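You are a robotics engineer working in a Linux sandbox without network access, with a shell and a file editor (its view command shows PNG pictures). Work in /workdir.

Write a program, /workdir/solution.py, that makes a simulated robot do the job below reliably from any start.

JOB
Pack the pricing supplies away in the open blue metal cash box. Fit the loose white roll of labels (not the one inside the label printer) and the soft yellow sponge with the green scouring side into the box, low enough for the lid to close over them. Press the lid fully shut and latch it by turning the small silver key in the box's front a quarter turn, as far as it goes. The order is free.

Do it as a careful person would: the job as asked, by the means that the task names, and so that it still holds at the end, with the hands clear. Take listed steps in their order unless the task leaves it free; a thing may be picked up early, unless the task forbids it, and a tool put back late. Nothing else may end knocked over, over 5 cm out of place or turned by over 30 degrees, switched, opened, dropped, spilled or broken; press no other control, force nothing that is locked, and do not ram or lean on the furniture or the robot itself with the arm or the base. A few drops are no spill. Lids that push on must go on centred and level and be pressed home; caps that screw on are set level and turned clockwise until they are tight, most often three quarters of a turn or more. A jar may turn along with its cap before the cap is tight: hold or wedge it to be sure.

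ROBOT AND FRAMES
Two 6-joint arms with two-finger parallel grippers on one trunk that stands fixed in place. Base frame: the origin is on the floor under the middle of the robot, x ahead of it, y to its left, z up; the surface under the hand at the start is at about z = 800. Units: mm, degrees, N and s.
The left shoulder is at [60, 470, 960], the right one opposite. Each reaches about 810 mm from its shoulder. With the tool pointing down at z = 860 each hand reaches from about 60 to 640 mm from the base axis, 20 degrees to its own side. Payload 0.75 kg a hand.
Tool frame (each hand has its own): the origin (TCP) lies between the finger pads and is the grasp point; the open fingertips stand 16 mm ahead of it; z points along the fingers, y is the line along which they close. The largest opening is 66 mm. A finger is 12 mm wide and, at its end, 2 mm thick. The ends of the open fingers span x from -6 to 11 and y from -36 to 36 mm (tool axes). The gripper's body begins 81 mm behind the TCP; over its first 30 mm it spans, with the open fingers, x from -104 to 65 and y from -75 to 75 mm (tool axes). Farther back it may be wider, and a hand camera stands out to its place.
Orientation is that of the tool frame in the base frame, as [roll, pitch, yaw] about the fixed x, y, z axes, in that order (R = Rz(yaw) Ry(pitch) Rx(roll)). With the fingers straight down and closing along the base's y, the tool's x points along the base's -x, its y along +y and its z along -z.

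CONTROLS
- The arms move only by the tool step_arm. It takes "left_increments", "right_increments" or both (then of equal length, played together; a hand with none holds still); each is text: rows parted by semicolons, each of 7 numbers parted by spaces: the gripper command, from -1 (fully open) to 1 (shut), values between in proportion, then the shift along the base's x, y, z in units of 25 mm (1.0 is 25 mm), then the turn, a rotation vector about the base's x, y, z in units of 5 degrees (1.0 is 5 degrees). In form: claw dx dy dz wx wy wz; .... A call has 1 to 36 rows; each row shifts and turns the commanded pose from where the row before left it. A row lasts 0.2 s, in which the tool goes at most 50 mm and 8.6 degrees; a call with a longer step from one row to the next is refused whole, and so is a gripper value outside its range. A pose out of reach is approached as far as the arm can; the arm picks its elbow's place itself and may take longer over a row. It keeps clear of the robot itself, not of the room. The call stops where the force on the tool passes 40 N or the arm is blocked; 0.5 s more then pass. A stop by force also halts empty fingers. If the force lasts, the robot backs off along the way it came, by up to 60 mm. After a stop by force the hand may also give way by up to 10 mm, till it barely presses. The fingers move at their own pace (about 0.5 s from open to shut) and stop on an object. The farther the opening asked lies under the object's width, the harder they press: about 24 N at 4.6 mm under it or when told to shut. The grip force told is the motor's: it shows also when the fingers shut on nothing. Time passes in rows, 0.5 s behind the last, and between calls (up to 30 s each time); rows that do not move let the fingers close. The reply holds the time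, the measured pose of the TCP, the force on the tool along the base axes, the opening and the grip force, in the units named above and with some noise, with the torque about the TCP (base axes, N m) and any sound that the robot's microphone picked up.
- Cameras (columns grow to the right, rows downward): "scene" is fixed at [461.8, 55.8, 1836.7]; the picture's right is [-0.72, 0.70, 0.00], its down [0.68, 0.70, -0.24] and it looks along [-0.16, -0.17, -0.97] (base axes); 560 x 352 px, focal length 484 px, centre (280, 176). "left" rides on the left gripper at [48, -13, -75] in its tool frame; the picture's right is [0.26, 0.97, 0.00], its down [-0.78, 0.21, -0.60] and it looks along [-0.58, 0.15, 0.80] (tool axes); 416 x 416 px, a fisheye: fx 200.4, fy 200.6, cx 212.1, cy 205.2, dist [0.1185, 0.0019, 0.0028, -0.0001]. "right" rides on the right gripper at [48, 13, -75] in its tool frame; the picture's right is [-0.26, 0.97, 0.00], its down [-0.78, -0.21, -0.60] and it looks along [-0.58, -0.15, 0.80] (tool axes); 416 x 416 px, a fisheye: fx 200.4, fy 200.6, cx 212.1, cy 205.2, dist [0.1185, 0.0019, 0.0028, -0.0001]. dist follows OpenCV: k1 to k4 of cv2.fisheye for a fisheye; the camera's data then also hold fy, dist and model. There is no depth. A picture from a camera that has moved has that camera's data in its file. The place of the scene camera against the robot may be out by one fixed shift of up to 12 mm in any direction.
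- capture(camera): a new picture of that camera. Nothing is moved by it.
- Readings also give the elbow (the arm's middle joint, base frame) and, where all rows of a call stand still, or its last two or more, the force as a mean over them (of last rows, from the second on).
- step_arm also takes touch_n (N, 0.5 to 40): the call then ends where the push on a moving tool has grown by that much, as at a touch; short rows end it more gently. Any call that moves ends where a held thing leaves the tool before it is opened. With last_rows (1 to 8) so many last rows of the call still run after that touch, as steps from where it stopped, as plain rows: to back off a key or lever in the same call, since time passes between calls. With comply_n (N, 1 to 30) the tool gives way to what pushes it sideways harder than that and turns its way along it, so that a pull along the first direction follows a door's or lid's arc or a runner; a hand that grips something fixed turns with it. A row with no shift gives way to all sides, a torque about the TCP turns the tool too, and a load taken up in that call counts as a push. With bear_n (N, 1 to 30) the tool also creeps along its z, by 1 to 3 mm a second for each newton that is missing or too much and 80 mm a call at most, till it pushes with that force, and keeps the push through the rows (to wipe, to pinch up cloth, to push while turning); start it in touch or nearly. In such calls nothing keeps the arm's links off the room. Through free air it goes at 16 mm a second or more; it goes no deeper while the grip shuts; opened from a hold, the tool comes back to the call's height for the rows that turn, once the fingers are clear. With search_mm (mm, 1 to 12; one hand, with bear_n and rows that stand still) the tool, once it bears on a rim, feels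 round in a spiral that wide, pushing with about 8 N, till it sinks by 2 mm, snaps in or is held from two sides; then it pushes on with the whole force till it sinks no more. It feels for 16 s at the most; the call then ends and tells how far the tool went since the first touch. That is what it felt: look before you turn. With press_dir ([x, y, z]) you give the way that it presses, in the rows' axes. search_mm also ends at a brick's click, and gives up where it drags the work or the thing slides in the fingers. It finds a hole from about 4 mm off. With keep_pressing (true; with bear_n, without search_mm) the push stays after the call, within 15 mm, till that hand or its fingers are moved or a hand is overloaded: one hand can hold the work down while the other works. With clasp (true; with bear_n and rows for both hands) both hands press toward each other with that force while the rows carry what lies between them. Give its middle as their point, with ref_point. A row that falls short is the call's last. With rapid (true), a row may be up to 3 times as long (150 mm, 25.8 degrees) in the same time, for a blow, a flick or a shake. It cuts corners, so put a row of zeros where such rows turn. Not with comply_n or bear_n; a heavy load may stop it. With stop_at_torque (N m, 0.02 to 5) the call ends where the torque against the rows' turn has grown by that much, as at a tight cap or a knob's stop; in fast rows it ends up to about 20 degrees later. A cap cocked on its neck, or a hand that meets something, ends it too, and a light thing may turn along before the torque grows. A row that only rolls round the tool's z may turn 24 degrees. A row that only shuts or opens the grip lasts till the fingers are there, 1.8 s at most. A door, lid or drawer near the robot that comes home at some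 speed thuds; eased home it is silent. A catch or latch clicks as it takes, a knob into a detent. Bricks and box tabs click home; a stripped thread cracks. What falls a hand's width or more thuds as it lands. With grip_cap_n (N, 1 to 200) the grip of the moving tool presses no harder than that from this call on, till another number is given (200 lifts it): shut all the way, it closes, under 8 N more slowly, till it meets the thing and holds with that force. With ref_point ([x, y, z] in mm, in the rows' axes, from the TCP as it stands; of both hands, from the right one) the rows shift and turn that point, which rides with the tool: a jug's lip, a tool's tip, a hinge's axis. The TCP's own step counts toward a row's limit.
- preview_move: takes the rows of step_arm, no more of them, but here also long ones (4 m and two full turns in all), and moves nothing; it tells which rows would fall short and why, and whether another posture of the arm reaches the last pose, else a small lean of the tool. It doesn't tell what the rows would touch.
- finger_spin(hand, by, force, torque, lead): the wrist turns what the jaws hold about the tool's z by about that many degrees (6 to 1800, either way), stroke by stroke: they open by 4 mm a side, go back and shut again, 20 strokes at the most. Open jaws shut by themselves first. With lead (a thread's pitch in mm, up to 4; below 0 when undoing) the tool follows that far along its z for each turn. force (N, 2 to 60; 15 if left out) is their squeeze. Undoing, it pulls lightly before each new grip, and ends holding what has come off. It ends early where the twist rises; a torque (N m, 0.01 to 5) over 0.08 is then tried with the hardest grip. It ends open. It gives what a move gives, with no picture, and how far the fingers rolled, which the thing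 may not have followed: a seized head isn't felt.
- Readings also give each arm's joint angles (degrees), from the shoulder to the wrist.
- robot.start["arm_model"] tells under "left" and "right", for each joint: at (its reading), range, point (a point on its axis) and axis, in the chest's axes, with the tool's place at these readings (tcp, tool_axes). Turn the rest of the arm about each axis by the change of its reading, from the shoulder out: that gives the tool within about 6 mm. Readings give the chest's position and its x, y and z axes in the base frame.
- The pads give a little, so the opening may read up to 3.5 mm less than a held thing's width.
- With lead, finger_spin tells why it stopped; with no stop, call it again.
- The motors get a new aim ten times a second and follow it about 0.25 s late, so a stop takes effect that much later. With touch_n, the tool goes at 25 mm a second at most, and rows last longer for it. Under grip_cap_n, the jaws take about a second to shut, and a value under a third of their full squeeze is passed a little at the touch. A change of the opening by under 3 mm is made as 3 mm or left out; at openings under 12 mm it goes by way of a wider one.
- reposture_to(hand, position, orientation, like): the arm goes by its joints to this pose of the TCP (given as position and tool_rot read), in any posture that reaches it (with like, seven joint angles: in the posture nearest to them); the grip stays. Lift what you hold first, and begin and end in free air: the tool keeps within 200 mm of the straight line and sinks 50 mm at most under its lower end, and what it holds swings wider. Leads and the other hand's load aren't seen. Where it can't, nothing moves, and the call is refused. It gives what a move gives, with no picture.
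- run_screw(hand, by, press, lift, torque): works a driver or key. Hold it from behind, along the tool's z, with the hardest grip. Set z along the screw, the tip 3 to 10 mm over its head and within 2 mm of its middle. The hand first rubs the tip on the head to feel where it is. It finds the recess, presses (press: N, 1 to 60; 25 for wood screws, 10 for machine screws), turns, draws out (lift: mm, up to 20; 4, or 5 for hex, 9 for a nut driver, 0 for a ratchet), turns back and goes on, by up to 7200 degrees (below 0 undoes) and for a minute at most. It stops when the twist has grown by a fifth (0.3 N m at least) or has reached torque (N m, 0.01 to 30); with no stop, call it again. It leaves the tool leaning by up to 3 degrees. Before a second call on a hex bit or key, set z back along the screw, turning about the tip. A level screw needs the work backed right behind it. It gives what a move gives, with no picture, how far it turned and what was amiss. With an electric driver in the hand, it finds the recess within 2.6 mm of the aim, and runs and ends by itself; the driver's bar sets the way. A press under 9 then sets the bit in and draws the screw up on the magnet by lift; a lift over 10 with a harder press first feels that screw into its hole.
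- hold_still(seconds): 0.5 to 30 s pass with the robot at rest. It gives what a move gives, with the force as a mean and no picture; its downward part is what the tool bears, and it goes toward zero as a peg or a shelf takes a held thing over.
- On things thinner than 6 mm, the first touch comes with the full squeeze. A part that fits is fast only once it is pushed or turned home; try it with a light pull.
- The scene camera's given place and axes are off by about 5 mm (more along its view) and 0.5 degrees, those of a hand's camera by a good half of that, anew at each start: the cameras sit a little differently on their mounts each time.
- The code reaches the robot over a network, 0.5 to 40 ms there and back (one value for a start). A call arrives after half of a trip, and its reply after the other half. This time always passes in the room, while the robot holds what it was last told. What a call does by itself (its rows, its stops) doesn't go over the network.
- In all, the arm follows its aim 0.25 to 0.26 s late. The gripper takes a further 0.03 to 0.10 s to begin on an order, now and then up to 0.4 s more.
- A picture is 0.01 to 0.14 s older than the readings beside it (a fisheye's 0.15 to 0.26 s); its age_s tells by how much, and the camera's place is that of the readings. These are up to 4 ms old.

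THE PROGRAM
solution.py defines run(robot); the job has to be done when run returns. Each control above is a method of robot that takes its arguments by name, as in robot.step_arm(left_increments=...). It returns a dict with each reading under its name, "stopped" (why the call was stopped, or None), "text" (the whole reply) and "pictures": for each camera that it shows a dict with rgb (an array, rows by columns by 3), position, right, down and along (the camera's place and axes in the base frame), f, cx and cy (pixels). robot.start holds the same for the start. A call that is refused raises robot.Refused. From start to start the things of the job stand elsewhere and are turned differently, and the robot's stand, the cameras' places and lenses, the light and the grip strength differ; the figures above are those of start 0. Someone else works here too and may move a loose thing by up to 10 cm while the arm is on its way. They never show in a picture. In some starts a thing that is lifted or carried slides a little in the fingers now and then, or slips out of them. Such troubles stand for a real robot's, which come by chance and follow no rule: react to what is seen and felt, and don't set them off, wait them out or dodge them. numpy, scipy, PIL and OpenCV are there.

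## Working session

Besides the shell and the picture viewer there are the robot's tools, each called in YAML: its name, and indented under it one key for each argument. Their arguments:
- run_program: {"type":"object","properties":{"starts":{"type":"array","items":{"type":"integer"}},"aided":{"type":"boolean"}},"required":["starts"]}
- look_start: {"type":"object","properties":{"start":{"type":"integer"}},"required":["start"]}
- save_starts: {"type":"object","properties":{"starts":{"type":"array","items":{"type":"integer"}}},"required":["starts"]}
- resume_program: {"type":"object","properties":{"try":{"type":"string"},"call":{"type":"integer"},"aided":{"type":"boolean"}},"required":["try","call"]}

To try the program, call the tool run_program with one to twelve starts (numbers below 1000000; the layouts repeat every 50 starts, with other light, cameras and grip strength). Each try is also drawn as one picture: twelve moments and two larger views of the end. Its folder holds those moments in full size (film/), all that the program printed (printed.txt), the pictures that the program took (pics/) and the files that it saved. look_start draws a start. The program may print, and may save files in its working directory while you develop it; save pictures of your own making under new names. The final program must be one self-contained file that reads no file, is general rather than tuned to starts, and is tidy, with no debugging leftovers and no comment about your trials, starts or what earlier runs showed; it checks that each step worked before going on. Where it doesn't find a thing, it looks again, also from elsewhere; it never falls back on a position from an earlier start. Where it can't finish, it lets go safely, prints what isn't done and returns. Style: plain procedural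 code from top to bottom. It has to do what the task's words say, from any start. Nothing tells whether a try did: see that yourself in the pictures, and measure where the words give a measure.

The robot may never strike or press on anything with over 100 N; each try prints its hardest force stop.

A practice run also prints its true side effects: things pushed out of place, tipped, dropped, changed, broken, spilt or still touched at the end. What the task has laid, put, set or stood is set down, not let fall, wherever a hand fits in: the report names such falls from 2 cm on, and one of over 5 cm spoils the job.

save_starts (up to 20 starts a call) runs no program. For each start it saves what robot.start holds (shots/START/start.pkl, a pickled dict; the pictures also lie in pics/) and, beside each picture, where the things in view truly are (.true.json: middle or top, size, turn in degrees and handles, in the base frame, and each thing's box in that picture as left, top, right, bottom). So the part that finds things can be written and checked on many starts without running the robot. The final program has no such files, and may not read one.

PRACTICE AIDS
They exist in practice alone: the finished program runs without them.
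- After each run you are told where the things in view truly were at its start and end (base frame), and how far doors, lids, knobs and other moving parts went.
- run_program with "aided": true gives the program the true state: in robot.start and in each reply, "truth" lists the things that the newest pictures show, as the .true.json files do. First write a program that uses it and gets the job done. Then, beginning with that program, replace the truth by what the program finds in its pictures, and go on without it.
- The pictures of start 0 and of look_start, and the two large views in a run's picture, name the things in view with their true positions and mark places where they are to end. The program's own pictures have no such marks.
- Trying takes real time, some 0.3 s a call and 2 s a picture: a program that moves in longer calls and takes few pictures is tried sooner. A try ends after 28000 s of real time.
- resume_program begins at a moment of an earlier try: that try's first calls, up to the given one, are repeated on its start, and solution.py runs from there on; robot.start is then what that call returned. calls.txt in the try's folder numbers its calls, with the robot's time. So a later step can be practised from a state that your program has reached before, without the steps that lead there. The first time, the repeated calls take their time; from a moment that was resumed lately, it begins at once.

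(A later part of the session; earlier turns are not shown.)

View /workdir/dev/m_scene_0.png

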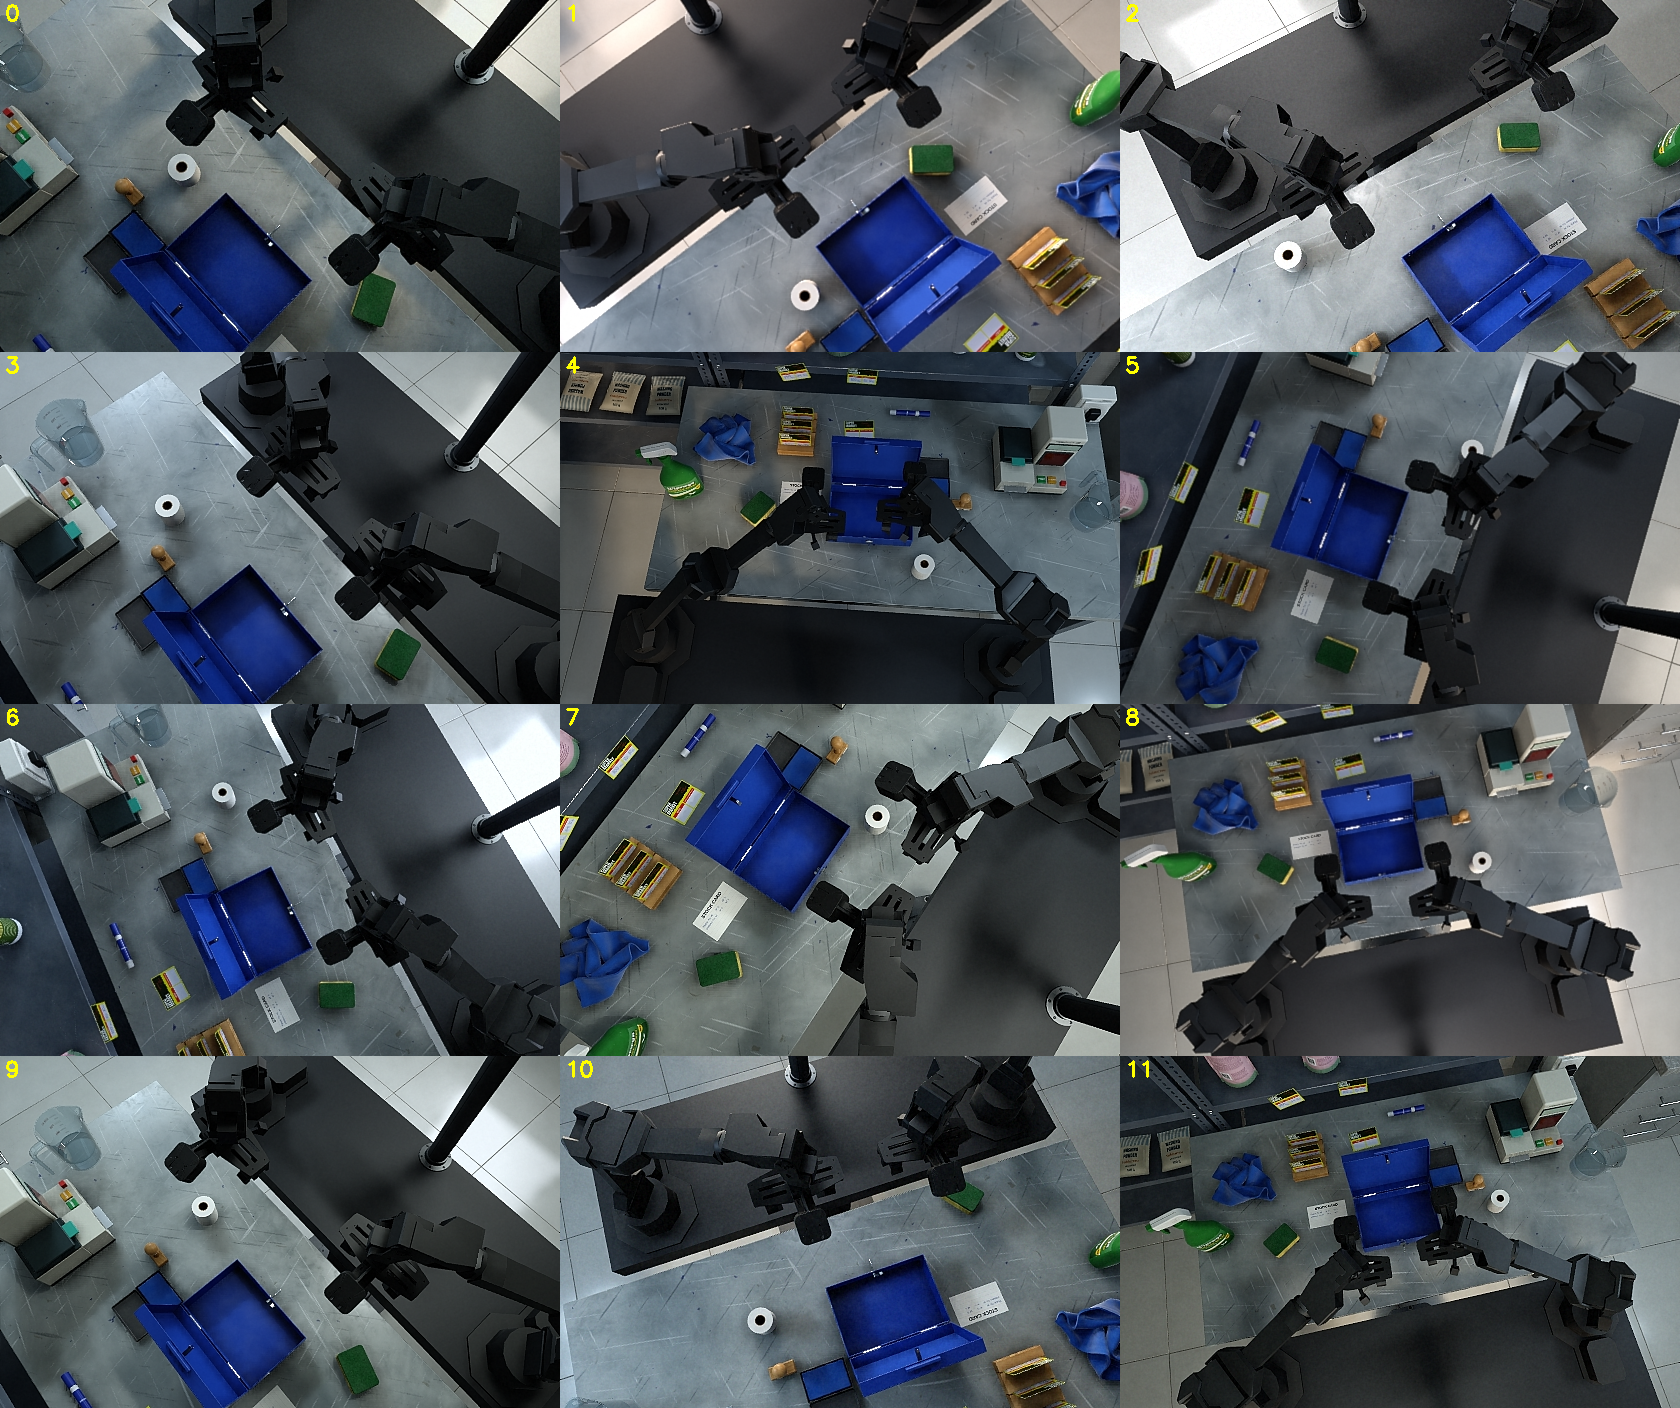

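View /workdir/dev/m_right_0.png

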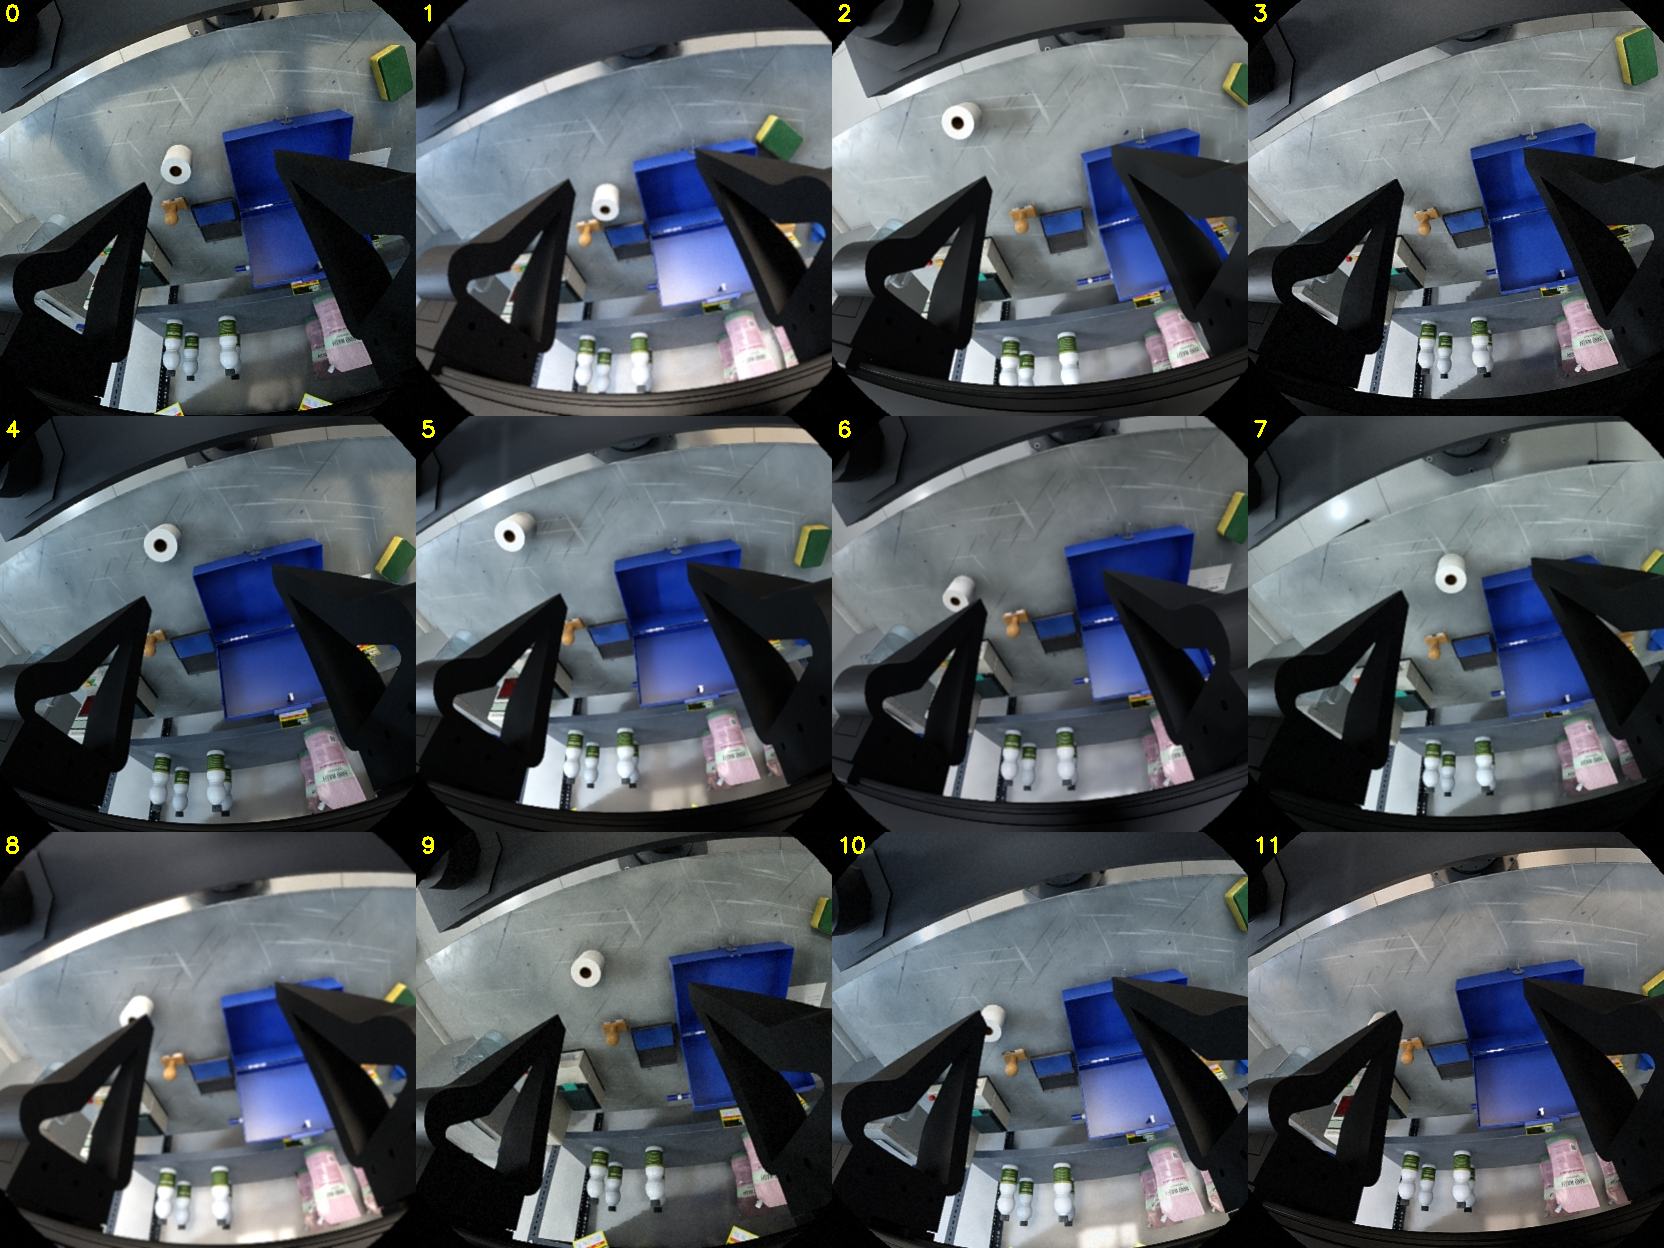

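```bash
cd /workdir; cat > dev/summ.py <<'E'
import json,pickle,sys,glob,os,numpy as np
for s in sorted(int(x) for x in os.listdir('shots')):
    T={}
    for c in ('scene','left','right'):
        for t in json.load(open(f'shots/{s}/pics/000_{c}.true.json'))['things']:
            n=t['name']+('_top' if 'top' in t else '')
            T[n]=t
    b=T['cash box'];r=T['label roll'];sp=T['sponge']
    c=np.array(sp['corners'])[:,:2]; e1=c[1]-c[0];e2=c[2]-c[1]
    if np.linalg.norm(e1)<np.linalg.norm(e2): e1,e2=e2,e1
    print(s,'box',b['centre'],b['yaw'],b['size'],'roll',r['centre'],r['size'],r['tilt'],'sp',sp['centre'],round(np.linalg.norm(e1)),round(np.linalg.norm(e2)),round(np.degrees(np.arctan2(e1[1],e1[0]))%180),'lid',T['cash box lid']['now'],'stamp',T.get('rubber stamp',{}).get('centre'),[n for n in T if n not in('cash box','label roll','sponge','cash box_top','cash box lid','cash box key','rubber stamp','stock card','ink pad')])
E
python3 dev/summ.py
```

```text
0 box [471.0, -50.0, 828.0] -90.0 [250.0, 177.0, 57.0] roll [416.0, -276.0, 831.0] [58.0, 58.0, 62.0] 0 sp [322.0, 188.0, 816.0] 89 60 25 lid 105.0 stamp [530.0, -330.0, 839.0] []
1 box [471.0, 0.0, 828.0] -90.0 [250.0, 177.0, 57.0] roll [454.0, -204.0, 831.0] [58.0, 58.0, 62.0] 0 sp [396.0, 205.0, 816.0] 90 60 52 lid 105.0 stamp [530.0, -280.0, 839.0] []
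2 box [490.0, -91.0, 828.0] -86.0 [250.0, 177.0, 57.0] roll [285.0, -427.0, 831.0] [58.0, 58.0, 62.0] 0 sp [311.0, 179.0, 816.0] 90 59 60 lid 105.0 stamp [530.0, -380.0, 839.0] []
3 box [471.0, 0.0, 828.0] -90.0 [250.0, 177.0, 57.0] roll [446.0, -361.0, 831.0] [58.0, 58.0, 62.0] 0 sp [263.0, 238.0, 816.0] 90 59 16 lid 105.0 stamp [530.0, -280.0, 839.0] []
4 box [470.0, -100.0, 828.0] -90.0 [250.0, 177.0, 57.0] roll [315.0, -258.0, 831.0] [58.0, 58.0, 62.0] 0 sp [472.0, 244.0, 816.0] 90 60 145 lid 105.0 stamp [530.0, -380.0, 839.0] []
5 box [471.0, 0.0, 828.0] -90.0 [250.0, 177.0, 57.0] roll [265.0, -284.0, 831.0] [58.0, 58.0, 62.0] 0 sp [423.0, 337.0, 816.0] 90 60 179 lid 105.0 stamp [530.0, -280.0, 839.0] []
6 box [471.0, -50.0, 828.0] -90.0 [250.0, 177.0, 57.0] roll [416.0, -423.0, 831.0] [58.0, 58.0, 62.0] 0 sp [383.0, 215.0, 816.0] 89 60 153 lid 105.0 stamp [530.0, -330.0, 839.0] []
7 box [521.0, 50.0, 828.0] -90.0 [250.0, 177.0, 57.0] roll [394.0, -129.0, 831.0] [58.0, 58.0, 62.0] 0 sp [506.0, 380.0, 816.0] 89 60 49 lid 105.0 stamp None []
8 box [471.0, 0.0, 828.0] -90.0 [250.0, 177.0, 57.0] roll [372.0, -304.0, 831.0] [58.0, 58.0, 62.0] 0 sp [480.0, 340.0, 816.0] 89 60 50 lid 105.0 stamp [530.0, -280.0, 839.0] []
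9 box [471.0, 0.0, 828.0] -90.0 [250.0, 177.0, 57.0] roll [365.0, -287.0, 831.0] [58.0, 58.0, 62.0] 0 sp [341.0, 252.0, 816.0] 90 60 71 lid 105.0 stamp [530.0, -280.0, 839.0] []
10 box [471.0, 0.0, 828.0] -90.0 [250.0, 177.0, 57.0] roll [410.0, -290.0, 831.0] [58.0, 58.0, 62.0] 0 sp [266.0, 290.0, 816.0] 90 60 36 lid 105.0 stamp [530.0, -280.0, 839.0] []
11 box [471.0, 0.0, 828.0] -90.0 [250.0, 177.0, 57.0] roll [452.0, -330.0, 831.0] [58.0, 58.0, 62.0] 0 sp [479.0, 376.0, 816.0] 90 60 125 lid 105.0 stamp [530.0, -280.0, 839.0] []
12 box [471.0, 0.0, 828.0] -90.0 [250.0, 177.0, 57.0] roll [447.0, -331.0, 831.0] [58.0, 58.0, 62.0] 0 sp [311.0, 338.0, 816.0] 89 60 93 lid 105.0 stamp [530.0, -280.0, 839.0] []
13 box [471.0, 0.0, 828.0] -90.0 [250.0, 177.0, 57.0] roll [456.0, -337.0, 831.0] [58.0, 58.0, 62.0] 0 sp [263.0, 256.0, 816.0] 89 60 3 lid 105.0 stamp [530.0, -280.0, 839.0] []
14 box [471.0, 0.0, 828.0] -90.0 [250.0, 177.0, 57.0] roll [336.0, -340.0, 831.0] [58.0, 58.0, 62.0] 0 sp [398.0, 361.0, 816.0] 89 60 164 lid 105.0 stamp [530.0, -280.0, 839.0] []
15 box [471.0, 0.0, 828.0] -90.0 [250.0, 177.0, 57.0] roll [254.0, -214.0, 831.0] [58.0, 58.0, 62.0] 0 sp [344.0, 336.0, 816.0] 90 60 29 lid 105.0 stamp [530.0, -280.0, 839.0] []
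16 box [519.0, 104.0, 828.0] -90.0 [250.0, 177.0, 57.0] roll [348.0, -234.0, 831.0] [58.0, 58.0, 62.0] 0 sp [278.0, 273.0, 816.0] 90 60 54 lid 105.0 stamp [530.0, -180.0, 839.0] []
17 box [471.0, 0.0, 828.0] -90.0 [250.0, 177.0, 57.0] roll [457.0, -224.0, 831.0] [58.0, 58.0, 62.0] 0 sp [312.0, 167.0, 816.0] 90 60 107 lid 105.0 stamp [530.0, -280.0, 839.0] []
18 box [521.0, -50.0, 828.0] -90.0 [250.0, 177.0, 57.0] roll [371.0, -166.0, 831.0] [58.0, 58.0, 62.0] 0 sp [313.0, 192.0, 816.0] 90 60 84 lid 105.0 stamp [580.0, -330.0, 839.0] []
19 box [471.0, 0.0, 828.0] -90.0 [250.0, 177.0, 57.0] roll [457.0, -364.0, 831.0] [58.0, 58.0, 62.0] 0 sp [462.0, 369.0, 816.0] 90 60 29 lid 105.0 stamp [530.0, -280.0, 839.0] []
20 box [471.0, 0.0, 828.0] -90.0 [250.0, 177.0, 57.0] roll [348.0, -197.0, 831.0] [58.0, 58.0, 62.0] 0 sp [390.0, 295.0, 816.0] 90 61 163 lid 105.0 stamp [530.0, -280.0, 839.0] []
21 box [471.0, 0.0, 828.0] -90.0 [250.0, 177.0, 57.0] roll [250.0, -182.0, 831.0] [58.0, 58.0, 62.0] 0 sp [310.0, 178.0, 816.0] 90 60 143 lid 105.0 stamp [530.0, -280.0, 839.0] []Traceback (most recent call last):
  File "/workdir/dev/summ.py", line 8, in <module>
    b=T['cash box'];r=T['label roll'];sp=T['sponge']
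      ~^^^^^^^^^^^^
KeyError: 'cash box'
```

```bash
cd /workdir; sed -i "s/b=T\['cash box'\]/b=T.get('cash box',{'centre':T.get('cash box lid',{}).get('pivot'),'yaw':None,'size':None})/" dev/summ.py; python3 dev/summ.py | tail -8; cat shots/22/pics/*.true.json | python3 -c "import sys;print(sys.stdin.read()[:3000])"
python3 - <<'E'
import cv2,pickle,numpy as np
ims=[]
for s,c,(x,y,w) in [(0,'scene',(100,170,220)),(1,'scene',(240,160,220)),(9,'scene',(120,170,220)),(0,'right',(200,80,220)),(0,'left',(60,100,220)),(5,'right',(170,90,220))]:
    d=pickle.load(open(f'shots/{s}/start.pkl','rb'))
    im=d['pictures'][c]['rgb'][:,:,::-1]
    im=cv2.copyMakeBorder(im,0,100,0,100,0)[y:y+w,x:x+w]
    ims.append(cv2.resize(im,(600,600),interpolation=cv2.INTER_CUBIC))
cv2.imwrite('dev/a.png',np.vstack([np.hstack(ims[:3]),np.hstack(ims[3:])]))
E
```

```text
22 box [643.0, 121.0, 853.0] None None roll [424.0, -252.0, 831.0] [58.0, 58.0, 62.0] 0 sp [379.0, 261.0, 816.0] 90 59 74 lid 105.0 stamp None ['measuring jug', 'power slider', 'clear key', 'print key']
23 box [521.0, -50.0, 828.0] -90.0 [250.0, 177.0, 57.0] roll [433.0, -232.0, 831.0] [58.0, 58.0, 62.0] 0 sp [506.0, 279.0, 816.0] 90 60 69 lid 105.0 stamp [580.0, -330.0, 839.0] []
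24 box [471.0, 0.0, 828.0] -90.0 [250.0, 177.0, 57.0] roll [405.0, -194.0, 831.0] [58.0, 58.0, 62.0] 0 sp [305.0, 300.0, 816.0] 90 60 142 lid 105.0 stamp [530.0, -280.0, 839.0] []
25 box [471.0, 50.0, 828.0] -90.0 [250.0, 177.0, 57.0] roll [315.0, -129.0, 831.0] [58.0, 58.0, 62.0] 0 sp [410.0, 427.0, 816.0] 89 60 179 lid 105.0 stamp [530.0, -230.0, 839.0] []
26 box [523.0, 71.0, 828.0] -92.0 [250.0, 177.0, 57.0] roll [376.0, -270.0, 831.0] [58.0, 58.0, 62.0] 0 sp [496.0, 387.0, 816.0] 90 60 140 lid 105.0 stamp [530.0, -230.0, 839.0] []
27 box [471.0, 0.0, 828.0] -90.0 [250.0, 177.0, 57.0] roll [254.0, -252.0, 831.0] [58.0, 58.0, 62.0] 0 sp [501.0, 329.0, 816.0] 89 60 124 lid 105.0 stamp [530.0, -280.0, 839.0] []
28 box [521.0, 50.0, 828.0] -90.0 [250.0, 177.0, 57.0] roll [416.0, -153.0, 831.0] [58.0, 58.0, 62.0] 0 sp [355.0, 267.0, 816.0] 89 60 168 lid 105.0 stamp None []
29 box [471.0, 0.0, 828.0] -90.0 [250.0, 177.0, 57.0] roll [449.0, -285.0, 831.0] [58.0, 58.0, 62.0] 0 sp [447.0, 273.0, 816.0] 90 60 127 lid 105.0 stamp [530.0, -280.0, 839.0] []
{"time_s": 0.0, "things": [{"name": "label roll", "centre": [424.0, -252.0, 831.0], "size": [58.0, 58.0, 62.0], "yaw": 44.0, "tilt": 0, "foot_top_z": [800.0, 862.0], "box": [2, 106, 43, 142]}, {"name": "cash box", "top": [565.0, 126.0, 803.0], "size": [238.0, 140.0], "yaw": -93.0}, {"name": "sponge", "centre": [379.0, 261.0, 816.0], "corners": [[420.0, 296.0, 803.0], [363.0, 312.0, 817.0], [338.0, 226.0, 829.0], [395.0, 210.0, 803.0]], "top_z": 832.0, "box": [200, 128, 251, 176]}, {"name": "cash box lid", "centre": [688.0, 119.0, 933.0], "handles": [[695.0, 118.0, 1021.0]], "moves": "turns", "axis": [0.06, 1.0, 0.0], "pivot": [643.0, 121.0, 853.0], "now": 105.0, "shut_open": [0.0, 105.0], "box": [87, 222, 190, 307]}, {"name":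 "cash box key", "centre": [468.0, 135.0, 826.0], "handles": [[450.0, 132.0, 827.0]], "moves": "turns", "axis": [1.0, -0.06, 0.0], "pivot": [473.0, 131.0, 827.0], "now": -0.0, "shut_open": [0.0, 90.0]}, {"name": "measuring jug", "centre": [530.0, -560.0, 872.0], "size": [173.0, 120.0, 145.0], "yaw": 10.0, "tilt": 0, "foot_top_z": [800.0, 945.0], "handles": [[609.0, -546.0, 880.0]], "box": [-50, 112, -17, 165]}, {"name": "power slider", "centre": [601.0, -479.0, 856.0], "handles": [[601.0, -479.0, 858.0]], "moves": "slides", "axis": [1.0, 0.0, 0.0], "now": 0.0, "shut_open": [0.0, 16.0]}, {"name": "clear key", "centre": [612.0, -448.0, 852.0], "handles": [[612.0, -448.0, 855.0]], "moves": "slides", "axis": [0.0, 0.0, -1.0], "now": -0.0, "shut_open": [0.0, 3.0]}, {"name": "print key", "centre": [612.0, -416.0, 852.0], "handles": [[612.0, -416.0, 855.0]], "moves": "slides", "axis": [0.0, 0.0, -1.0], "now": -0.0, "shut_open": [0.0, 3.0]}]}{"time_s": 0.0, "things": [{"name": "label roll", "centre": [424.0, -252.0, 831.0], "size": [58.0, 58.0, 62.0], "yaw": 44.0, "tilt": 0, "foot_top_z": [800.0, 862.0], "box": [301, 119, 341, 157]}, {"name": "cash box", "top": [565.0, 126.0, 803.0], "size": [238.0, 140.0], "yaw": -93.0}, {"name": "sponge", "centre": [379.0, 261.0, 816.0], "corners": [[420.0, 296.0, 803.0], [363.0, 312.0, 817.0], [338.0, 226.0, 829.0], [395.0, 210.0, 803.0]], "top_z": 832.0, "box": [449, 79, 466, 107]}, {"name": "cash box lid", "centre": [688.0, 119.0, 933.0], "handles": [[695.0, 118.0, 1021.0]], "moves": "turns", "axis": [0.06, 1.0, 0.0], "pivot": [643.0, 121.0, 853.0], "now": 105.0, "shut_open": [0.0, 105.0]}, {"name": "cash box key", "centre": [468.0, 135.0, 826.0], "handles": [[450.0, 132.0, 827.0]], "moves": "turns", "axis": [1.0, -0.06, 0.0], "pivot": [473.0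, 131.0, 827.0], "now": -0.0, "shut_open": [0.0, 90.0], "box": [435, 120, 447, 139]}, {"name": "measuring jug", "centre": [530.0, -560.0, 872.0], "size": [173.0, 120.0, 145.0], "yaw": 10.0, "tilt": 0, "foot_top_z": [800.0, 945.0], "handles": [[609.0, -546.0, 880.0]], "box": [163, 178, 223, 258]}, {"name": "power slider", "centre": [601.0, -479.0, 856.0], "handles": [[601.0, -479.0, 858.0]], "moves": "slides", "axis": [1.0, 0.0, 0.0], "now": 0.0, "shut_open":
```

View /workdir/dev/a.png

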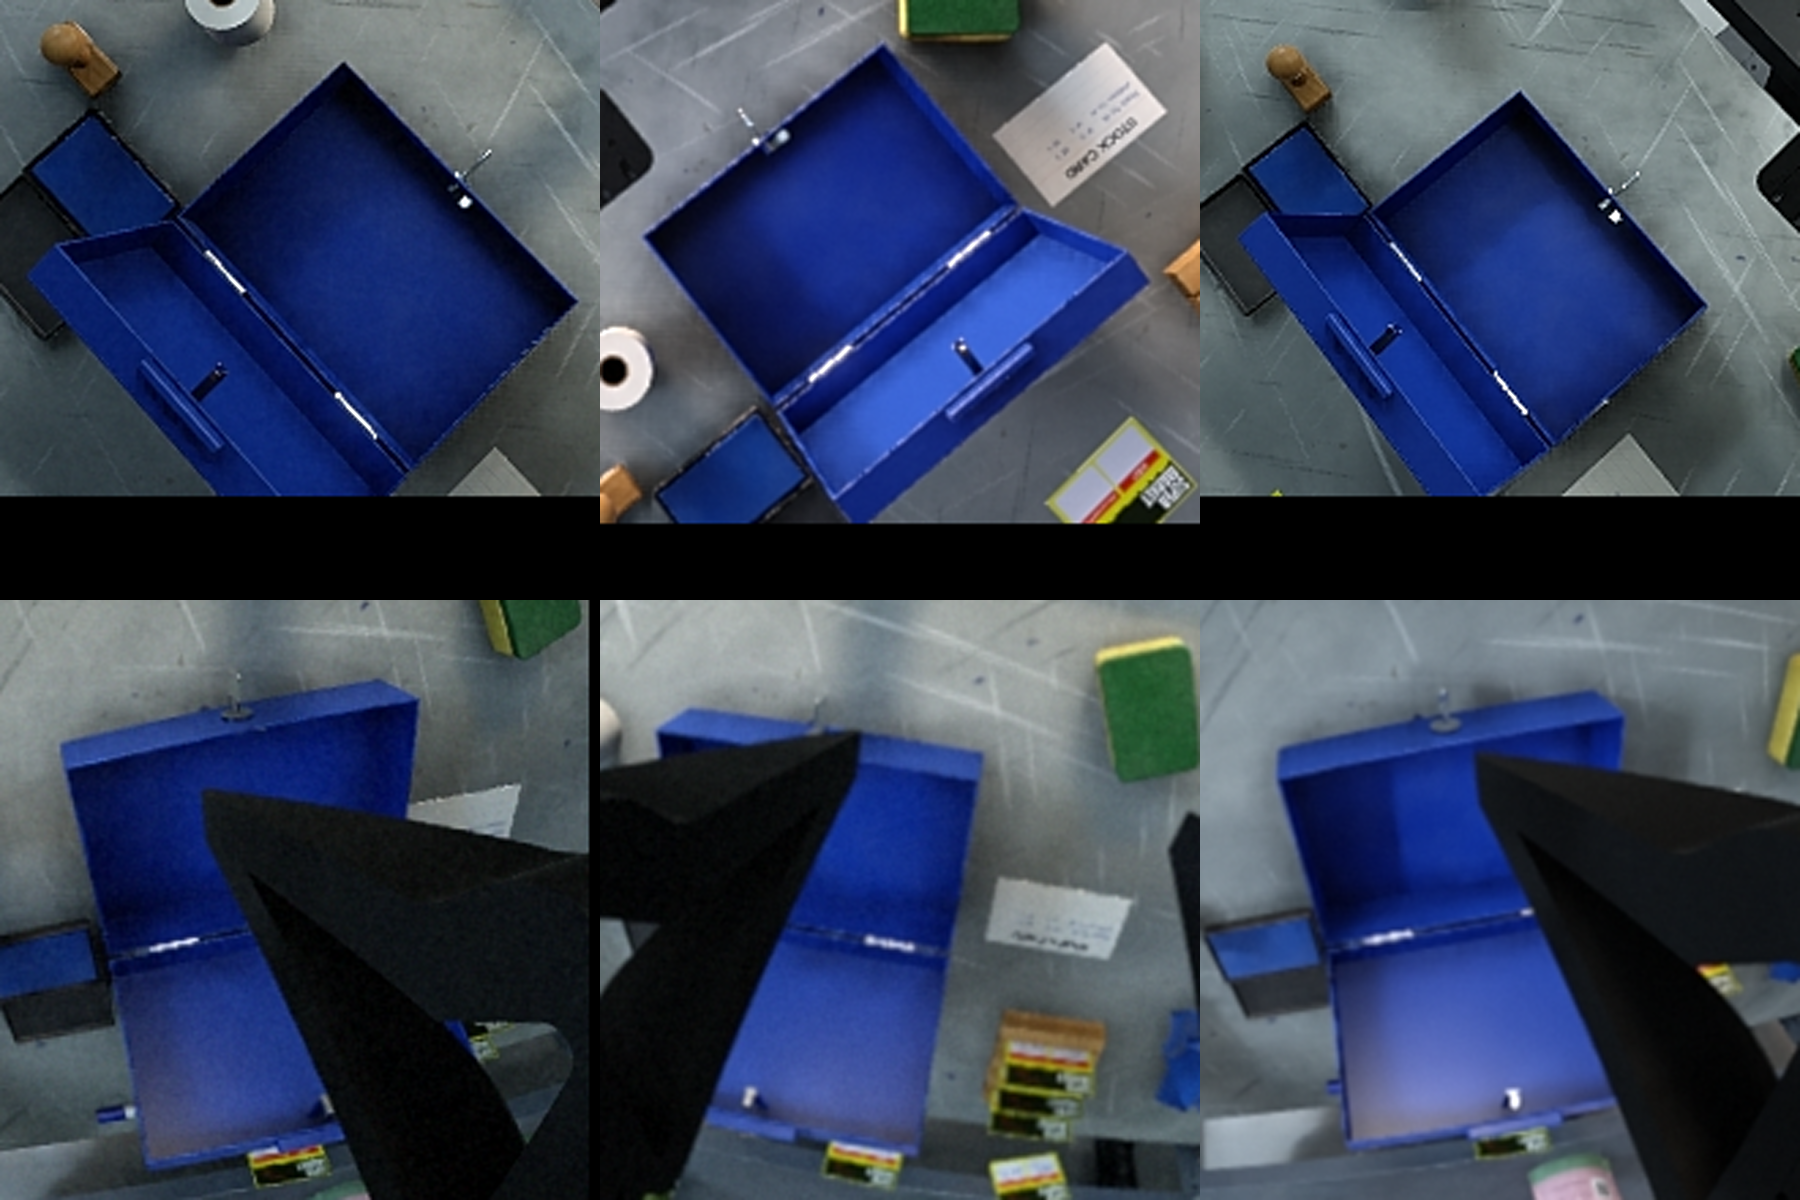

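```bash
cd /workdir; cat > dev/base.py <<'E'
import numpy as np, cv2, pickle, time
from scipy.spatial.transform import Rotation as Rot
np.set_printoptions(precision=1, suppress=True, linewidth=170)
LOG=[]
S={'grip':{'left':-1.0,'right':-1.0}}
def unit(v):
    v=np.asarray(v,float); return v/np.linalg.norm(v)
def pose(r,h):
    return np.array(r[h+'_position'],float), Rot.from_euler('xyz',r[h+'_tool_rot'],degrees=True).as_matrix()
def axes(z,y):
    z=unit(z); y=np.asarray(y,float); y=unit(y-z*(y@z)); return np.column_stack([np.cross(y,z),y,z])
def note(r,tag):
    S['r']=r
    LOG.append((tag,r))
    return r
def show(h,tag=''):
    r=S['r']
    print(tag,h,'t',r['clock'],'p',r[h+'_position'],'rot',r[h+'_tool_rot'],'F',r[h+'_force'],'T',r[h+'_ft_torque'],'w',r[h+'_width'],r[h+'_grasp_force'],'q',r[h+'_joint angles'],'stop',r['stopped'],list(r.get('pictures',{})))
def step(robot,h,rows,tag='',**k):
    txt='; '.join(' '.join('%.4f'%v for v in row) for row in rows)
    return note(robot.step_arm(**{h+'_increments':txt},**k),tag)
def goto(robot,h,p,R,speed=30,turn=7,tag='',hold=0,frm=None,**k):
    p0,R0=frm or pose(S['r'],h)
    d=np.asarray(p,float)-p0; w=Rot.from_matrix(R@R0.T).as_rotvec(degrees=True)
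    n=int(max(1,np.ceil(np.linalg.norm(d)/speed),np.ceil(np.linalg.norm(w)/turn)))
    rows=[[S['grip'][h],*(d/n/25),*(w/n/5)]]*n+[[S['grip'][h],0,0,0,0,0,0]]*hold
    for i in range(0,len(rows),36): r=step(robot,h,rows[i:i+36],tag,**k)
    show(h,tag)
    return r
def grip(robot,h,g,n=4,**k):
    S['grip'][h]=g
    r=step(robot,h,[[g,0,0,0,0,0,0]]*n,'grip',**k); show(h,'grip'); return r
def snap(robot,c,tag=''):
    r=robot.capture(camera=c); LOG.append(('snap '+tag,r)); return r['pictures'][c]
def truth(r=None):
    T={}
    for rr in [x[1] for x in LOG]:
        for t in rr.get('truth',[]) or []:
            T[t['name']+('_top' if 'top' in t else '')]=t
    return T
def dump():
    pickle.dump(LOG,open('log.pkl','wb'))
E
cat > dev/e1.py <<'E'
def run(robot):
    note(robot.start,'start')
    print(type(robot.start.get('truth')), str(robot.start.get('truth'))[:300])
    try:
        D=axes([0,0,-1],[0,1,0])
        r=step(robot,'right',[[-1,0,0,0,0,0,0]]); print(r['text']); print(r.keys())
        show('right')
        for i in range(3):
            r=step(robot,'right',[[-1,0,0,0,0,0,0]]); show('right','zero')
        for i in range(4):
            r=step(robot,'right',[[-1,0.08,0,0,0,0,0]]); show('right','+2x')
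        for i in range(6):
            r=step(robot,'right',[[-1,-0.08,0,0,0,0,0]]); show('right','-2x')
        goto(robot,'left',[300,250,1050],D,tag='L')
        p=snap(robot,'left'); print(LOG[-1][1].keys(), LOG[-1][1]['text'])
        goto(robot,'right',[416,-276,960],D,tag='above roll'); snap(robot,'right')
        goto(robot,'right',[416,-276,905],D,tag='above roll'); snap(robot,'right')
        goto(robot,'right',[380,-276,960],D,tag='up')
        R=axes([1,0,-1],[0,1,0])
        goto(robot,'right',[320,-50,950],R,tag='key'); snap(robot,'right')
        goto(robot,'right',[320,-50,870],R,tag='key'); snap(robot,'right')
        goto(robot,'right',[335,-50,860],R,tag='key'); snap(robot,'right'); snap(robot,'scene'); snap(robot,'left')
        R=axes([1,1,-1.4],[-1,1,0])
        goto(robot,'right',[335,-85,860],R,tag='key'); snap(robot,'right'); snap(robot,'scene'); snap(robot,'left')
        R=axes([0,0,-1],[-np.sin(np.radians(25)),np.cos(np.radians(25)),0])
        goto(robot,'left',[322,188,930],R,tag='sp'); snap(robot,'left')
        goto(robot,'left',[322,188,875],R,tag='sp'); snap(robot,'left'); snap(robot,'right')
        grip(robot,'left',1); snap(robot,'left'); snap(robot,'right');snap(robot,'scene')
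        grip(robot,'left',0); snap(robot,'left')
    finally:
        dump()
E
cat dev/base.py dev/e1.py > solution.py
```

```text
(no output)
```

run_program:
  starts: [0]
  aided: true

```text
start 0: the program ran to its end; ended at 28 s after 44 calls; force stops 0; side effects: none; picture: runs/003_start0/film.png
truly, at the start (base frame, mm): label roll middle [416.0, -276.0, 831.0], turned -35.0 degrees; cash box top [478.0, -50.0, 803.0], turned -90.0 degrees; sponge middle [322.0, 188.0, 816.0]; cash box lid middle [601.0, -50.0, 933.0], turned to 105.0 degrees (shut 0.0, open 105.0); cash box key middle [381.0, -46.0, 826.0], turned to -0.0 degrees (shut 0.0, open 90.0); cash box middle [471.0, -50.0, 828.0], turned -90.0 degrees; rubber stamp middle [530.0, -330.0, 839.0], turned -90.0 degrees; stock card middle [540.0, 170.0, 800.0], turned -90.0 degrees; ink pad middle [620.0, -240.0, 808.0], turned -90.0 degrees
truly, at the end (base frame, mm): label roll middle [416.0, -276.0, 831.0], turned -35.0 degrees; cash box top [478.0, -50.0, 803.0], turned -90.0 degrees; sponge middle [322.0, 188.0, 816.0]; cash box lid middle [601.0, -50.0, 933.0], turned to 105.0 degrees (shut 0.0, open 105.0); cash box key middle [381.0, -46.0, 826.0], turned to -0.0 degrees (shut 0.0, open 90.0); cash box middle [471.0, -50.0, 828.0], turned -90.0 degrees; stock card middle [540.0, 170.0, 800.0], turned -90.0 degrees; rubber stamp middle [530.0, -330.0, 839.0], turned -90.0 degrees; ink pad middle [620.0, -240.0, 808.0], turned -90.0 degrees; price card middle [703.0, 200.0, 844.0], turned -90.0 degrees; spray bottle middle [525.0, 530.0, 935.0], turned -70.0 degrees
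truly, parts that move: cash box lid turns from 0 (shut) to 105 (open) degrees: 105 at the start, 105 to 105 on the way, 105 at the end; cash box key turns from 0 (shut) to 90 (open) degrees: -0 at the start, -0 to -0 on the way, -0 at the end; print key slides from 0 (shut) to 3 (open) mm: -0 at the start, -0 to -0 on the way, -0 at the end; label station lid turns from 0 (shut) to 105 (open) degrees: -0 at the start, -0 to -0 on the way, -0 at the end; clear key slides from 0 (shut) to 3 (open) mm: -0 at the start, -0 to -0 on the way, -0 at the end; power slider slides from 0 (shut) to 16 (open) mm: 0 at the start, 0 to 0 on the way, 0 at the end; spray bottle trigger turns from 0 (shut) to 20 (open) degrees: -0 at the start, -0 to -0 on the way, -0 at the end
79.3, -0.5, -179.9] F [8.7, 9.5, 8.7] T [-0.11, 0.19, 0.01] w 66.0 0.0 q [49.7, 5.5, 0.0, 70.4, 0.0, 105.1, 49.5] stop None []
-2x right t 10.1 p [301.3, -183.3, 1124.2] rot [-179.0, -0.8, -179.9] F [9.7, 11.1, 8.4] T [-0.27, 0.28, 0.03] w 66.0 0.0 q [49.9, 5.5, 0.0, 70.8, 0.0, 105.0, 49.8] stop None []
L left t 11.8 p [300.0, 248.2, 1048.2] rot [179.5, -0.6, -179.8] F [10.6, -11.0, 5.3] T [0.22, 0.16, 0.06] w 66.0 0.0 q [42.7, -5.6, 0.0, 98.7, 0.1, 87.7, 42.8] stop None []
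dict_keys(['stopped', 'text', 'taken', 'truth', 'pictures']) taken
above roll right t 13.9 p [412.5, -278.3, 970.8] rot [179.0, 1.2, 179.8] F [1.7, 0.3, 6.5] T [-0.23, 0.21, -0.07] w 66.0 0.0 q [28.4, 9.0, 0.0, 95.7, 0.4, 73.8, 28.4] stop None []
above roll right t 15.1 p [415.9, -276.6, 904.7] rot [179.5, -0.2, 180.0] F [1.1, 0.5, 5.3] T [-0.04, 0.3, -0.05] w 66.0 0.1 q [28.2, 14.9, 0.0, 100.9, 0.7, 64.2, 27.9] stop None []
up right t 16.2 p [381.6, -276.8, 946.3] rot [-179.3, -1.5, 180.0] F [13.2, 6.7, -2.6] T [0.24, -0.24, 0.01] w 66.0 0.0 q [30.9, 7.7, 0.0, 102.4, 0.2, 71.5, 30.7] stop None []
key right t 18.3 p [317.8, -54.1, 957.8] rot [-179.4, 45.8, -179.1] F [-2.5, -14.5, -0.5] T [0.26, 0.14, 0.13] w 66.0 0.0 q [74.6, 20.0, 0.0, 94.6, -51.2, 62.4, 97.7] stop None []
key right t 19.5 p [319.3, -45.9, 875.3] rot [179.3, 45.5, 179.4] F [-0.5, 2.0, 5.4] T [-0.2, 0.01, -0.24] w 66.0 0.1 q [74.6, 29.0, 0.0, 97.4, -56.8, 55.1, 109.8] stop None []
key right t 20.2 p [334.3, -50.0, 859.4] rot [179.9, 45.2, 179.8] F [-0.9, 1.2, 5.5] T [-0.2, 0.03, -0.28] w 66.0 0.1 q [72.5, 31.0, 0.0, 97.4, -58.1, 52.9, 110.2] stop None []
key right t 22.3 p [334.5, -86.2, 844.7] rot [-179.9, 43.5, -134.8] F [5.5, 11.3, -9.8] T [0.01, -0.26, -0.16] w 66.0 0.0 q [58.2, 18.5, 0.0, 123.4, -117.2, 10.1, 127.0] stop None []
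sp left t 23.9 p [322.1, 190.8, 939.9] rot [-178.9, 1.2, -155.4] F [0.9, -0.4, 5.6] T [0.22, 0.25, -0.02] w 66.0 0.2 q [47.2, 7.6, 0.0, 103.8, -0.8, 67.1, 72.1] stop None []
sp left t 25.1 p [321.5, 188.2, 875.8] rot [-179.8, 0.2, -154.9] F [0.0, -0.4, 6.3] T [0.28, 0.13, -0.07] w 66.0 0.1 q [47.2, 14.1, 0.0, 108.4, -0.1, 57.3, 72.3] stop None []
grip left t 26.8 p [321.1, 188.4, 873.3] rot [180.0, 0.1, -154.9] F [1.8, -1.1, 4.6] T [0.19, 0.23, 0.03] w 0.0 18.7 q [47.2, 14.3, 0.0, 108.5, -0.1, 57.2, 72.3] stop None []
grip left t 28.4 p [320.9, 188.7, 873.0] rot [179.9, 0.1, -154.9] F [2.2, -1.2, 4.4] T [0.21, 0.23, 0.01] w 33.0 0.1 q [47.2, 14.3, 0.0, 108.6, -0.1, 57.1, 72.3] stop None []
```

```bash
cd /workdir; ls runs/003_start0 runs/003_start0/*/; head -c 3500 runs/003_start0/printed.txt; head -20 runs/003_start0/calls.txt
cat > dev/sheet.py <<'E'
import sys,glob,cv2,numpy as np,os
def sheet(files,out='dev/a.png',n=4,size=416):
    ims=[]
    for f in files:
        im=cv2.imread(f); s=size/max(im.shape[:2]); im=cv2.resize(im,None,fx=s,fy=s,interpolation=cv2.INTER_CUBIC if s>1 else cv2.INTER_AREA)
        c=np.zeros((size,size,3),np.uint8); c[:im.shape[0],:im.shape[1]]=im[:size,:size]
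        cv2.putText(c,os.path.basename(f)[:-4],(4,16),0,0.5,(0,255,255),1); ims.append(c)
    while len(ims)%n: ims.append(ims[0]*0)
    cv2.imwrite(out,np.vstack([np.hstack(ims[i:i+n]) for i in range(0,len(ims),n)]))
if __name__=='__main__':
    sheet(sys.argv[3:],n=int(sys.argv[1]),size=int(sys.argv[2]))
E
python3 dev/sheet.py 4 416 $(ls runs/003_start0/pics/*.png | grep -v 000_ | grep -v scene)
```

```text
runs/003_start0:
calls.txt
film
film.png
log.pkl
pics
printed.txt
solution.py

runs/003_start0/film/:
00_0s.png
01_5s.png
02_5s.png
03_10s.png
04_16s.png
05_16s.png
06_20s.png
07_20s.png
08_22s.png
09_27s.png
10_27s.png
11_28s.png

runs/003_start0/pics/:
000_left.json
000_left.png
000_right.json
000_right.png
000_scene.json
000_scene.png
018_left.json
018_left.png
020_right.json
020_right.png
022_right.json
022_right.png
026_right.json
026_right.png
028_right.json
028_right.png
030_right.json
030_right.png
031_scene.json
031_scene.png
032_left.json
032_left.png
034_right.json
034_right.png
035_scene.json
035_scene.png
036_left.json
036_left.png
038_left.json
038_left.png
040_left.json
040_left.png
041_right.json
041_right.png
043_left.json
043_left.png
044_right.json
044_right.png
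045_scene.json
045_scene.png
047_left.json
047_left.png
<class 'list'> [{'name': 'label roll', 'centre': [416.0, -276.0, 831.0], 'size': [58.0, 58.0, 62.0], 'yaw': -35.0, 'tilt': 0, 'foot_top_z': [800.0, 862.0]}, {'name': 'cash box', 'top': [478.0, -50.0, 803.0], 'size': [238.0, 140.0], 'yaw': -90.0}, {'name': 'sponge', 'centre': [322.0, 188.0, 816.0], 'corners': [[375
clock: 0.7
left_position: [275.7, 91.3, 1127.2]
left_tool_rot: [179.3, -0.4, -180.0]
left_force: [-6.9, 11.0, -9.9]
left_mean force: [-4.63, 7.59, -7.17]
left_ft_torque: [-0.23, -0.26, 0.04]
left_width: 66.0
left_grasp_force: 0.0
left_joint angles: [60.3, 19.9, 0.0, 49.6, 0.1, 111.4, 60.3]
left_elbow: [137.9, 332.9, 1221.9]
right_position: [302.9, -184.5, 1128.3]
right_tool_rot: [-179.6, -0.3, -179.9]
right_force: [-4.5, -4.8, -6.7]
right_mean force: [-3.28, -3.87, -5.08]
right_ft_torque: [0.32, -0.16, 0.02]
right_width: 66.0
right_grasp_force: 0.0
right_joint angles: [49.6, 5.1, 0.0, 70.5, 0.0, 104.9, 49.5]
right_elbow: [115.9, -403.8, 1254.0]
right joints allow a turn about the tool's z of: [120.0, -220.0]
chest position: [0.0, 0.1, 960.0]
chest axes: [[1.0, 0.0, 0.0], [0.0, 1.0, 0.0], [0.0, 0.0, 1.0]]
dict_keys(['stopped', 'text', 'clock', 'left_position', 'left_tool_rot', 'left_force', 'left_mean force', 'left_ft_torque', 'left_width', 'left_grasp_force', 'left_joint angles', 'left_elbow', 'right_position', 'right_tool_rot', 'right_force', 'right_mean force', 'right_ft_torque', 'right_width', 'right_grasp_force', 'right_joint angles', 'right_elbow', "right joints allow a turn about the tool's z of", 'chest position', 'chest axes', 'truth', 'pictures'])
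 right t 0.7 p [302.9, -184.5, 1128.3] rot [-179.6, -0.3, -179.9] F [-4.5, -4.8, -6.7] T [0.32, -0.16, 0.02] w 66.0 0.0 q [49.6, 5.1, 0.0, 70.5, 0.0, 104.9, 49.5] stop None []
zero right t 1.4 p [302.9, -184.4, 1128.4] rot [-179.6, -0.3, -179.9] F [-4.4, -5.2, -6.0] T [0.31, -0.13, 0.04] w 66.0 0.0 q [49.6, 5.1, 0.0, 70.5, 0.0, 104.9, 49.5] stop None []
zero right t 2.2 p [302.9, -184.4, 1128.5] rot [-179.6, -0.3, -179.9] F [-4.3, -4.8, -5.6] T [0.24, -0.17, 0.0] w 66.0 0.0 q [49.7, 5.1, 0.0, 70.5, 0.0, 105.0, 49.5] stop None []
zero right t 2.9 p [302.9, -184.4, 1128.5] rot [-179.6, -0.3, -179.9] F [-4.3, -4.7, -5.2] T [0.28, -0.15, 0.04] w 66.0 0.0 q [49.7, 5.1, 0.0, 70.5, 0.0, 105.0, 49.5] stop None []
+2x right t 3.6 p [302.9, -184.4, 1128.6] rot [-179.6, -0.3, -179.9] F [-6.2, -6.5, -7.1] T [0.16, -0.02, 0.02] w 66.0 0.0 q [49.7, 5.1, 0.0, 70.4, 0.0, 105.0, 49.5] stop None []
+2x right t 4.3 p [304.2, -185.4, 1129.2] rot [-179.7, -0.2, -180.0] F [-9.7, -10.2, -10.2] T [0.26, -0.11, -0.02] w 66.0 0.0 q [49.4, 5.1, 0.0, 70.3, 0.0, 105.0, 49.3] stop None []
+2x right t 5.0 p [306.0, -185.4, 1130.1] rot [-179.8, -0.1, -179.9] F [-9.8, -10.9, -9.9] T [0.26, -0.19, 0.0] w 66.0 0.0 q [49.1, 5.3, 0.0, 69.9, 0.0, 105.0, 49.0] stop None []
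+2x right t 5.8 p [308.4, -185.8, 1130.2] rot [-179.8, -0.1, -179.9] F [-9.7, -10.9, -11.3] T [0.3, -0.22, -0.04] w 66.0 0.1 q [48.9, 5.5, 0.0, 69.6, 0.0, 105.1, 48.8] stop None []
-2x right t 6.5 p [308.4, -185.8, 1130.3] rot [-179.8, 0.0, -179.9] F [-6.1, -6.4, -4.4] T [0.16, -0.06, 0.0] w 66.0 0.2 q [48.9, 5.5, 0.0, 69.6, 0.0, 105.1, 48.7] stop None []
-2x right t 7.2 p [308.2, -185.6, 1130.2] rot [-179.8, -0.1, -179.9] F [1.5, 0.6, 1.3] T [0.06, 0.03, 0.05] w 66.0 0.0 q [48.9, 5.5, 0.0, 69.6, 0.0, 105.1, 48.7] stop None []
-2x right t 7.9 p [306.4, -185.0, 1128.8] rot [-179.6, -0.2, -179.8] F [5.7, 5.6, 7.4] T [-0.09, 0.14, 0.07] w 66.0 0.11 0.7 s step_arm
2 1.4 s step_arm
3 2.2 s step_arm
4 2.9 s step_arm
5 3.6 s step_arm
6 4.3 s step_arm
7 5.0 s step_arm
8 5.8 s step_arm
9 6.5 s step_arm
10 7.2 s step_arm
11 7.9 s step_arm
12 8.7 s step_arm
13 9.4 s step_arm
14 10.1 s step_arm
15 11.8 s step_arm
16 11.8 s capture
17 13.9 s step_arm
18 13.9 s capture
19 15.1 s step_arm
20 15.1 s capture
```

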